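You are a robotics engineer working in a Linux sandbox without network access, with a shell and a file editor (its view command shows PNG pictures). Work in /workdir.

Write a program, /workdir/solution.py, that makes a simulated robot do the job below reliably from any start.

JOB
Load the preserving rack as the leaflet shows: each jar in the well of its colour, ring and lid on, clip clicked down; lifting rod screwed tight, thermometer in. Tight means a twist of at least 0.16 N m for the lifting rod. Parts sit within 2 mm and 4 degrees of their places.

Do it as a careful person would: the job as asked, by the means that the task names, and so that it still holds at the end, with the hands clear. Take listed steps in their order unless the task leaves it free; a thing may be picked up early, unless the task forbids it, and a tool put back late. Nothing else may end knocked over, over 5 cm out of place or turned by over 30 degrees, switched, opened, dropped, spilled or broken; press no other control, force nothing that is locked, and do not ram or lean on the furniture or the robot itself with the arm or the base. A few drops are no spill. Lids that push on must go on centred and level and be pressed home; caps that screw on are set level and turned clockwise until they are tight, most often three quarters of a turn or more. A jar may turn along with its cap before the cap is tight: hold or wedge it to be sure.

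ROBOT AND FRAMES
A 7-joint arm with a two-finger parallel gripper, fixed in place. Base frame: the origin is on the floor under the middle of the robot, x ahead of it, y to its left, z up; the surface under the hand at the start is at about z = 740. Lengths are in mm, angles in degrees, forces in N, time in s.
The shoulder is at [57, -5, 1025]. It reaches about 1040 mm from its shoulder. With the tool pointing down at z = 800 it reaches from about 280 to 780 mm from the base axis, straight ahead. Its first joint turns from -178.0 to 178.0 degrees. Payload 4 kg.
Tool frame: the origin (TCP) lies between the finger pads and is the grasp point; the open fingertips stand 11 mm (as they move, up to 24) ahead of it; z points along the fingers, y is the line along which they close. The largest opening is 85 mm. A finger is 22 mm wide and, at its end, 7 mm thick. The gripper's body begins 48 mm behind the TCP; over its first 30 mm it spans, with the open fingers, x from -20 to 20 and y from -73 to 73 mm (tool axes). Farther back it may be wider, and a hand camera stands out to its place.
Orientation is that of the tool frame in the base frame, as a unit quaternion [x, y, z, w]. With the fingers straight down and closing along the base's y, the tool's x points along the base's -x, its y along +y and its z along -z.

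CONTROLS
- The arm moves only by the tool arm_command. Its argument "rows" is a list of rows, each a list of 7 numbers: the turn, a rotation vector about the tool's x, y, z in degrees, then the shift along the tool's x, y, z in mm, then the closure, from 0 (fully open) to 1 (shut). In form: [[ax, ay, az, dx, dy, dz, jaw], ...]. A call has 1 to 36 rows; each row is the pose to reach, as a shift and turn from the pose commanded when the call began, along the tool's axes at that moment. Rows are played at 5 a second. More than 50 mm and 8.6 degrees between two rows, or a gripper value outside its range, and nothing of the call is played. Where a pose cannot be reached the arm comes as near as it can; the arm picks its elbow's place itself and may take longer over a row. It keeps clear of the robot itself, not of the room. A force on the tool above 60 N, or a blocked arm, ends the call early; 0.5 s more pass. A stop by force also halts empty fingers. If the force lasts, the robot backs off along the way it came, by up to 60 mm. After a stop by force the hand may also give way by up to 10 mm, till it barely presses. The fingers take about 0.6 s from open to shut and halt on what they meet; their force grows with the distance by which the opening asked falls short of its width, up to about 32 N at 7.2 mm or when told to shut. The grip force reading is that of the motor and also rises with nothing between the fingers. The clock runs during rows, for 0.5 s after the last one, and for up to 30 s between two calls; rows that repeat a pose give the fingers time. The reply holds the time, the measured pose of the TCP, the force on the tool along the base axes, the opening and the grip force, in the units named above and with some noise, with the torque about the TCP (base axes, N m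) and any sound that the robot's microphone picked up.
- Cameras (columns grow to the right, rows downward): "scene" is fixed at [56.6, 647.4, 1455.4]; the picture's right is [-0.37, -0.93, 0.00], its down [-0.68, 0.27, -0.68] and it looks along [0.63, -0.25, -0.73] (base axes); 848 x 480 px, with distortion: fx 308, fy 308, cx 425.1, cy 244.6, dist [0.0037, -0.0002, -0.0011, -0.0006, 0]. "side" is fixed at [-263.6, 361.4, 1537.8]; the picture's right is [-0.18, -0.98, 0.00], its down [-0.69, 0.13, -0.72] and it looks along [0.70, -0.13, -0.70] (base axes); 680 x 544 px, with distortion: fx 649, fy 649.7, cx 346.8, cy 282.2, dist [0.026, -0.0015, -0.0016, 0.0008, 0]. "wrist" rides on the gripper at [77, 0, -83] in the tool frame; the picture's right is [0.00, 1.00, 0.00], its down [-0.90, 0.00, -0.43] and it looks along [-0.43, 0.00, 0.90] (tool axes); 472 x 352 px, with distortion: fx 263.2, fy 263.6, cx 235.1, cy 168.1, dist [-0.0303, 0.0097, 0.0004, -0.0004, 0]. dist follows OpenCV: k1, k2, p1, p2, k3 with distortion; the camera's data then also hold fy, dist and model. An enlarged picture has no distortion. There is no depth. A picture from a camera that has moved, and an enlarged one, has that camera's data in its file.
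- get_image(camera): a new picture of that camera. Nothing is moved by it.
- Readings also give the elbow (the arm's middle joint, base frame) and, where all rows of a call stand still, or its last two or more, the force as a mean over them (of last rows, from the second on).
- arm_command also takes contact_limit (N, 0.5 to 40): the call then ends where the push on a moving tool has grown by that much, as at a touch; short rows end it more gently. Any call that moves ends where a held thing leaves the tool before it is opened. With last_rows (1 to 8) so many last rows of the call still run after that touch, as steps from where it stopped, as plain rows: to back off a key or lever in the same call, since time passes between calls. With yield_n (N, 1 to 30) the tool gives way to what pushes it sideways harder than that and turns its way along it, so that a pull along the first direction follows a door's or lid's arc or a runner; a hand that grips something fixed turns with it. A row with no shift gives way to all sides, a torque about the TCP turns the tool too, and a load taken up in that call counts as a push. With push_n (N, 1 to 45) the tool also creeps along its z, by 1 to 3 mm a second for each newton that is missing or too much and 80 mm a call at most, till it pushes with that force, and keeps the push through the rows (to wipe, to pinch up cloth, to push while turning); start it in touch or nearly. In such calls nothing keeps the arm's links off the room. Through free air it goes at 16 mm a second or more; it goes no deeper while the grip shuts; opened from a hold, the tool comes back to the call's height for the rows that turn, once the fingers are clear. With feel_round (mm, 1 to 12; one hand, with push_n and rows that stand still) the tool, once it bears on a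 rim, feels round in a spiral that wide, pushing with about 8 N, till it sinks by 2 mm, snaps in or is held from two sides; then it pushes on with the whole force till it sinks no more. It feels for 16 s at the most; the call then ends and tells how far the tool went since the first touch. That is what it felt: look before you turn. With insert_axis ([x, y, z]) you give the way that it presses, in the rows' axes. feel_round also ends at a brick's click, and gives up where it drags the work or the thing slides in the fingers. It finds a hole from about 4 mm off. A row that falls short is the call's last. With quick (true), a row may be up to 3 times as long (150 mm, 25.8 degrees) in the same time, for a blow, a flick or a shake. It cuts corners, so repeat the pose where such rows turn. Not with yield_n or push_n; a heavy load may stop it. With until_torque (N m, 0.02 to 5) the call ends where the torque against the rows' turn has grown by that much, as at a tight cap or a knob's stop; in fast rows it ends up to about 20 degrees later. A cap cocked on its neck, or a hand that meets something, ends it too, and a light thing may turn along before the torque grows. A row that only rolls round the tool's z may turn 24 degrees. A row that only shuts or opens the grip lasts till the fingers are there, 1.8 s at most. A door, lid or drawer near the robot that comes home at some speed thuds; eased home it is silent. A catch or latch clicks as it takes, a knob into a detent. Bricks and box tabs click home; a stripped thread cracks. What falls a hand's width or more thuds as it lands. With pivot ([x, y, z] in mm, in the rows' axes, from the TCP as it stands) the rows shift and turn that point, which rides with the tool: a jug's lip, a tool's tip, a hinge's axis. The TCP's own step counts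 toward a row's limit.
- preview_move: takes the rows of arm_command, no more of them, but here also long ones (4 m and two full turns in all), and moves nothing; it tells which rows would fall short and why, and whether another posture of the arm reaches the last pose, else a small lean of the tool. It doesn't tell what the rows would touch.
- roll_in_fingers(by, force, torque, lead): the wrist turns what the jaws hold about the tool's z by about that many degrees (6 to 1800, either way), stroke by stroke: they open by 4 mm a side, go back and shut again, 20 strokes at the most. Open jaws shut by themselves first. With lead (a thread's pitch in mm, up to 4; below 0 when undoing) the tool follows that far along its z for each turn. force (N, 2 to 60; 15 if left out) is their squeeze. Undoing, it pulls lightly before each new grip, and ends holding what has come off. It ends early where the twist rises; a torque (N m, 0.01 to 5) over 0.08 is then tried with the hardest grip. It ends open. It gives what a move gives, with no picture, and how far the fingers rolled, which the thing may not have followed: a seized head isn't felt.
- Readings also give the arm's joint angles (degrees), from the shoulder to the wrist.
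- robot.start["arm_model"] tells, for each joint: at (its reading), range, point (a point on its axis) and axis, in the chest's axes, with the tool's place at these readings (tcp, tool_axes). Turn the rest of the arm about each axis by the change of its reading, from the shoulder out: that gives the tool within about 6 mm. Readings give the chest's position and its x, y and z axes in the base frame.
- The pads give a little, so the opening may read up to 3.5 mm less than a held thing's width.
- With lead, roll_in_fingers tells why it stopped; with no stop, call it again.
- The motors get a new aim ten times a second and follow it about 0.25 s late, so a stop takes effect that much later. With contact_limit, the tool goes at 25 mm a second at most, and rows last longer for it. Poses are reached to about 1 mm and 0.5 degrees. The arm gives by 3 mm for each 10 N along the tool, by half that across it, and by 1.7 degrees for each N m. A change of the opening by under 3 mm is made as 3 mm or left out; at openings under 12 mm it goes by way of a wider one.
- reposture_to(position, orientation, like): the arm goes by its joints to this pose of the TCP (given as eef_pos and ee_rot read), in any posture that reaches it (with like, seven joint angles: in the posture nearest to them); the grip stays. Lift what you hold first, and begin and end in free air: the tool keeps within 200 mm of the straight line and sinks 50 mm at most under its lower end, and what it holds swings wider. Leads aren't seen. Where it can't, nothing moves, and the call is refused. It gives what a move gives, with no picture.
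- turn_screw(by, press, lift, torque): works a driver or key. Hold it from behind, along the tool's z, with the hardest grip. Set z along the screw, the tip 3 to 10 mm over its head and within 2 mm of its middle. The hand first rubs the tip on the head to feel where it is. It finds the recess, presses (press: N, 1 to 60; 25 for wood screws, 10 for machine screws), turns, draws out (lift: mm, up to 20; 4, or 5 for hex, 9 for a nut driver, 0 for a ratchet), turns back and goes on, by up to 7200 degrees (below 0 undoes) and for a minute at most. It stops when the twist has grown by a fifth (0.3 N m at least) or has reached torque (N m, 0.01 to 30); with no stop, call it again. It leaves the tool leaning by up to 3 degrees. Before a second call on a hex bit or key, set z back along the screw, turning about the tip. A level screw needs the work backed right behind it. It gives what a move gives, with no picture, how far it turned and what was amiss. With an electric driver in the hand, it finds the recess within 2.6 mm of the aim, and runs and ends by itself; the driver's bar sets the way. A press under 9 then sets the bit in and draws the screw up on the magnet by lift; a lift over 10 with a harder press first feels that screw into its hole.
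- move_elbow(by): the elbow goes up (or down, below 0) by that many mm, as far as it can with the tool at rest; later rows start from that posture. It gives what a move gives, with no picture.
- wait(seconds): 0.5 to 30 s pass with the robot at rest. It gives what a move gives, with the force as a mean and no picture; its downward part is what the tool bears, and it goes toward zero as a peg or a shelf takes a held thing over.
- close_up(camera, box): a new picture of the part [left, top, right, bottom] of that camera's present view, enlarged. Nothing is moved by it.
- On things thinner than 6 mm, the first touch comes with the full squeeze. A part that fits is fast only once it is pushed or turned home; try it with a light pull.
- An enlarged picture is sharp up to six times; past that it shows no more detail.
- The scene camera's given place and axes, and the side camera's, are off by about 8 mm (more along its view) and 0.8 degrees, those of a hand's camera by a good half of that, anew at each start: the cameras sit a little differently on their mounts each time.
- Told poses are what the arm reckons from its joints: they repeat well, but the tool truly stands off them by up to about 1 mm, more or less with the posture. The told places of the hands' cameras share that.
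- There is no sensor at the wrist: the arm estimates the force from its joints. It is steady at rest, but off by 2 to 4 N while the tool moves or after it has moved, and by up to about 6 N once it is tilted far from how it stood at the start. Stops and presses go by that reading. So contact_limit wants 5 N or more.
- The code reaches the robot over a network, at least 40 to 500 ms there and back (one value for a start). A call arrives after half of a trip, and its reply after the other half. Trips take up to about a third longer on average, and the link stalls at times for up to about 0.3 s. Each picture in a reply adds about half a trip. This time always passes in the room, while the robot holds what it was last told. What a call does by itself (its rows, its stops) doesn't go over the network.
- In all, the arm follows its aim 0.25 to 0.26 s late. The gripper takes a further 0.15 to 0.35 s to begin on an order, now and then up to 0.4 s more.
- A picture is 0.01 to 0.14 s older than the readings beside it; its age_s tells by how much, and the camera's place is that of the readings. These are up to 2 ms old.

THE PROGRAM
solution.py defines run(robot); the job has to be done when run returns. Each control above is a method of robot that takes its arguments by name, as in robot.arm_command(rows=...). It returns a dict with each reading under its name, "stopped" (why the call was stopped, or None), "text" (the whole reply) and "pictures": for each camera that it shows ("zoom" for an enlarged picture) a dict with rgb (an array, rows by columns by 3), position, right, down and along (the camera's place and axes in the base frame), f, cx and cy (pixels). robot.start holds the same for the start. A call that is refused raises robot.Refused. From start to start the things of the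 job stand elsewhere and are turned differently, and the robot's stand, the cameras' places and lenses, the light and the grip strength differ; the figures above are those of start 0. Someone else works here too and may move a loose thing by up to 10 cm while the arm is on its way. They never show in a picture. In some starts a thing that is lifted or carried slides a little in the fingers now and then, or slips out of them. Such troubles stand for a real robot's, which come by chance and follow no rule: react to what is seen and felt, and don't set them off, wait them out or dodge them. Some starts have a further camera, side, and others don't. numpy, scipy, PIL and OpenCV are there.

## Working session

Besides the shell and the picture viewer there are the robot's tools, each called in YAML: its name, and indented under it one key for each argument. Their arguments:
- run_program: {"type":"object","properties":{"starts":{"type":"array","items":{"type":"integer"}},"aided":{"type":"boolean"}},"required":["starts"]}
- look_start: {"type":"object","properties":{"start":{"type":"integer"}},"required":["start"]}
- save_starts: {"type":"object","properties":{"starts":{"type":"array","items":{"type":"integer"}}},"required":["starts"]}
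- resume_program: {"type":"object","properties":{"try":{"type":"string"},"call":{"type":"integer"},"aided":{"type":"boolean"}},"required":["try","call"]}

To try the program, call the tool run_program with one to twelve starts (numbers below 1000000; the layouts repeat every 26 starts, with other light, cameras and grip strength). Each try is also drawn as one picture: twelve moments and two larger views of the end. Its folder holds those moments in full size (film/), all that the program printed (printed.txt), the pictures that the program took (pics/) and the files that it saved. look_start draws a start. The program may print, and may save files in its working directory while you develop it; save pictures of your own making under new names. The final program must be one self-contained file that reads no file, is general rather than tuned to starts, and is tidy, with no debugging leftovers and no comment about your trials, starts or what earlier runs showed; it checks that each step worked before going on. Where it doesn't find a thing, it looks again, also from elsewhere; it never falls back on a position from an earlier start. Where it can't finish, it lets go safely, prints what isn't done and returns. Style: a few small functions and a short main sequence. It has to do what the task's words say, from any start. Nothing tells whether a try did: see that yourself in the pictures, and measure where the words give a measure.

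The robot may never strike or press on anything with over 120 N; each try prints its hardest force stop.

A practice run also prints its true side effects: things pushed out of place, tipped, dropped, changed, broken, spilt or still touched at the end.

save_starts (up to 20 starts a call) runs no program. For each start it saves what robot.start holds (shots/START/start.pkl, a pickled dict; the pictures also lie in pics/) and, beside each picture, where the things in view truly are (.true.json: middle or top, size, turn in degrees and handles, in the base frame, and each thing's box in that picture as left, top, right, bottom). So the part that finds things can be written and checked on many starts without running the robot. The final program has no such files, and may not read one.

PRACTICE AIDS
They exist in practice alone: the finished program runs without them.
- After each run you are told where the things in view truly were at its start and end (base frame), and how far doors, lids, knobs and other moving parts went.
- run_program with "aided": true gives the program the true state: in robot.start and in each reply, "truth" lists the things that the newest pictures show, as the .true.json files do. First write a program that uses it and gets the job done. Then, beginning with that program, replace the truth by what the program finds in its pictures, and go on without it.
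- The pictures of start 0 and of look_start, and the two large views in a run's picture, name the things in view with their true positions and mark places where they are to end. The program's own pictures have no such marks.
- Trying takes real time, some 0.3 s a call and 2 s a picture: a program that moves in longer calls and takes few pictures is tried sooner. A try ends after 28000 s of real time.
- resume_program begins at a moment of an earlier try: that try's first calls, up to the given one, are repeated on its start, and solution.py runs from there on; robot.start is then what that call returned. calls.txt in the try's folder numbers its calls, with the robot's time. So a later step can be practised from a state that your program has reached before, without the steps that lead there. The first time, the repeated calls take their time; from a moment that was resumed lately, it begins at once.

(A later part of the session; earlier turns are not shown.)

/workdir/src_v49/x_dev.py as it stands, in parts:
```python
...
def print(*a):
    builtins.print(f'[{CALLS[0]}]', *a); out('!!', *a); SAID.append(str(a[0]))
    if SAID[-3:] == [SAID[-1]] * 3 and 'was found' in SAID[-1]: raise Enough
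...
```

View /workdir/tmp/m3.png

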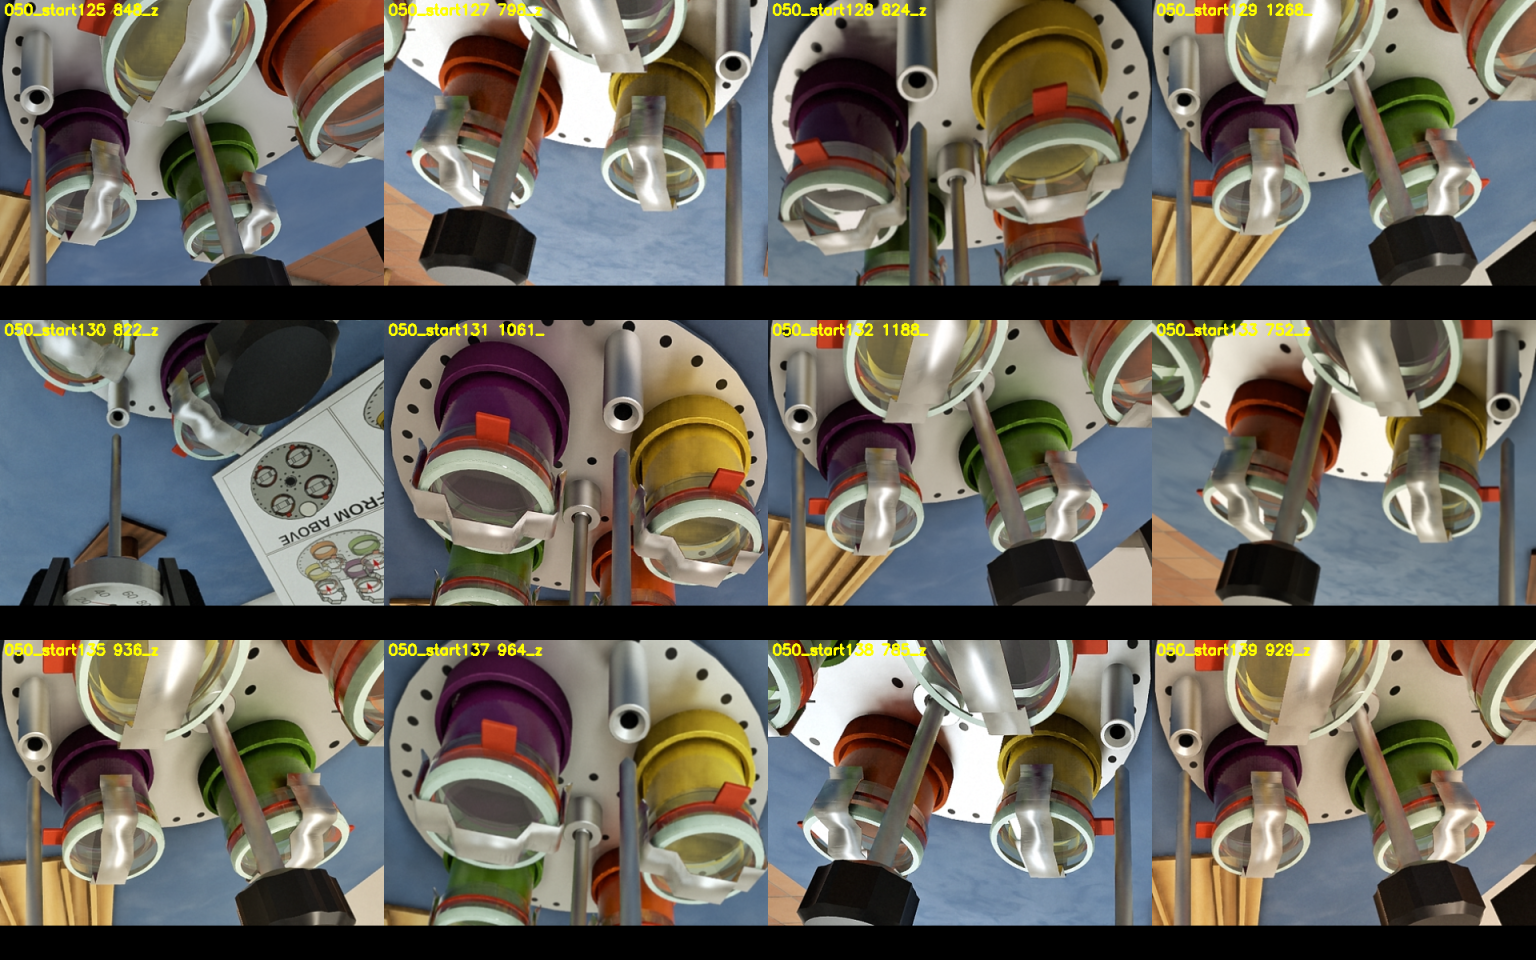

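View /workdir/tmp/m2.png

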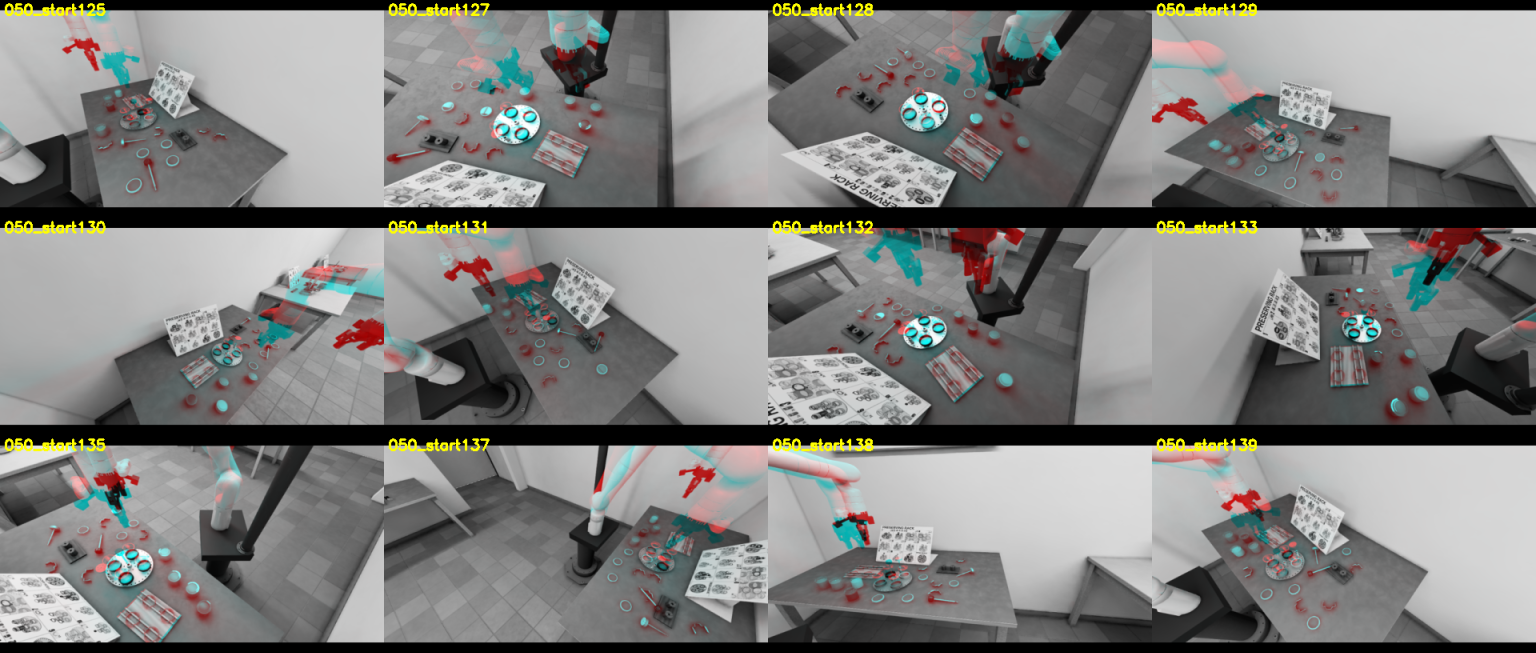

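View /workdir/tmp/m.png

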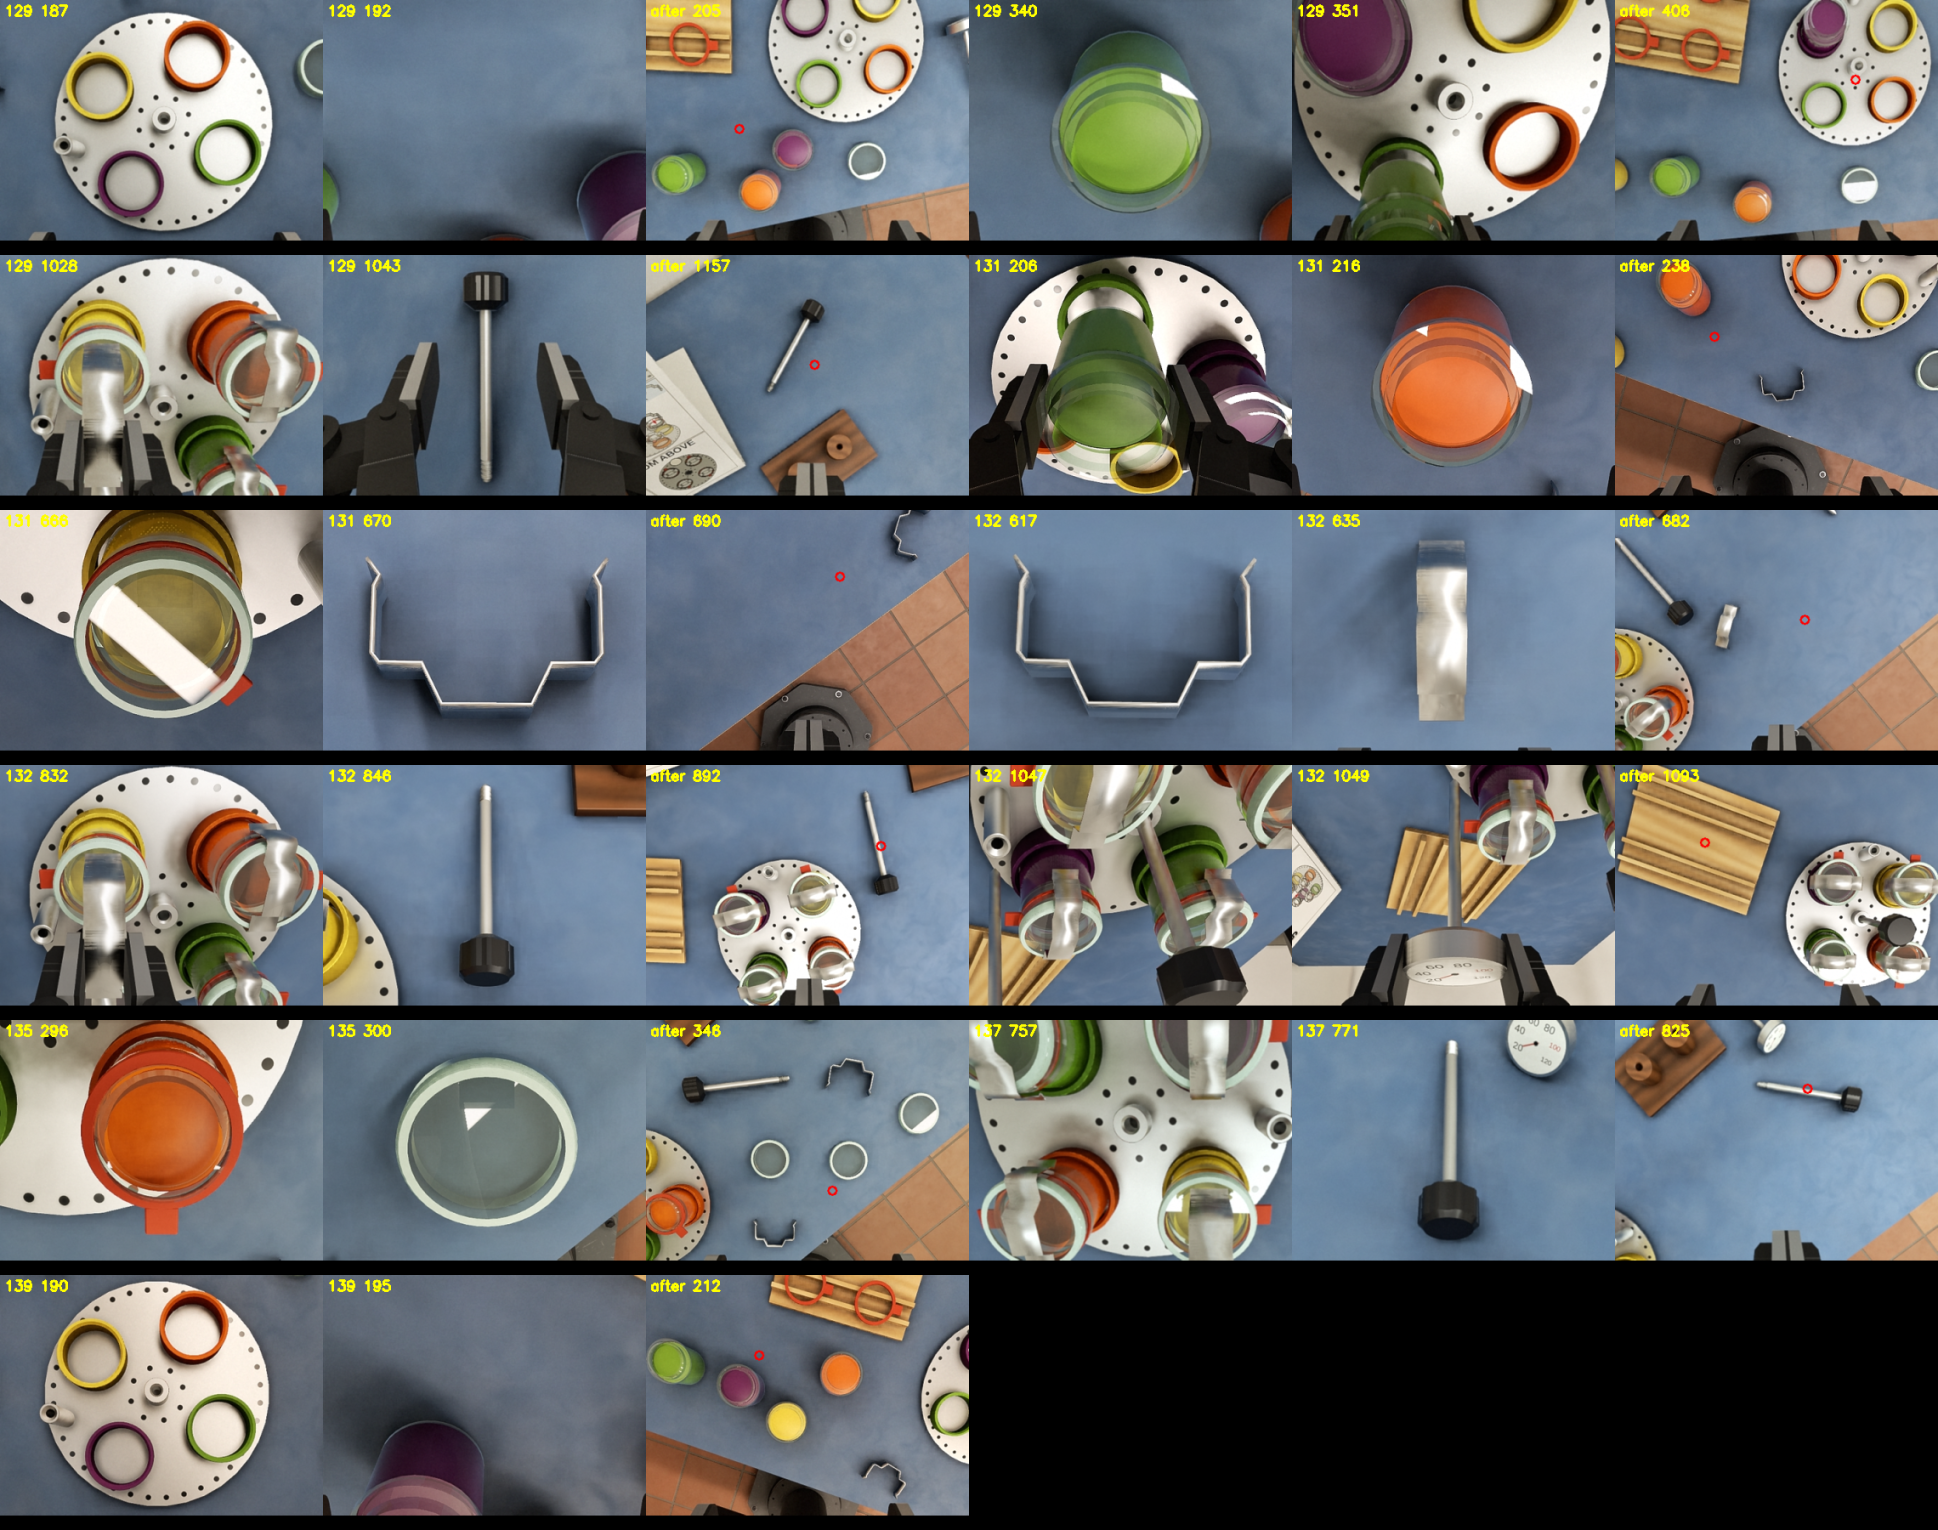

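```bash
cd /workdir && cmp solution.py solution_v49.py && echo identical && python3 -c "import ast;ast.parse(open('solution.py').read());print('parses')" && wc -l solution.py && grep -nE "open\(|truth|pickle|imwrite|\.save\(|np\.load" solution.py | head
```

```text
identical
parses
1772 solution.py
```

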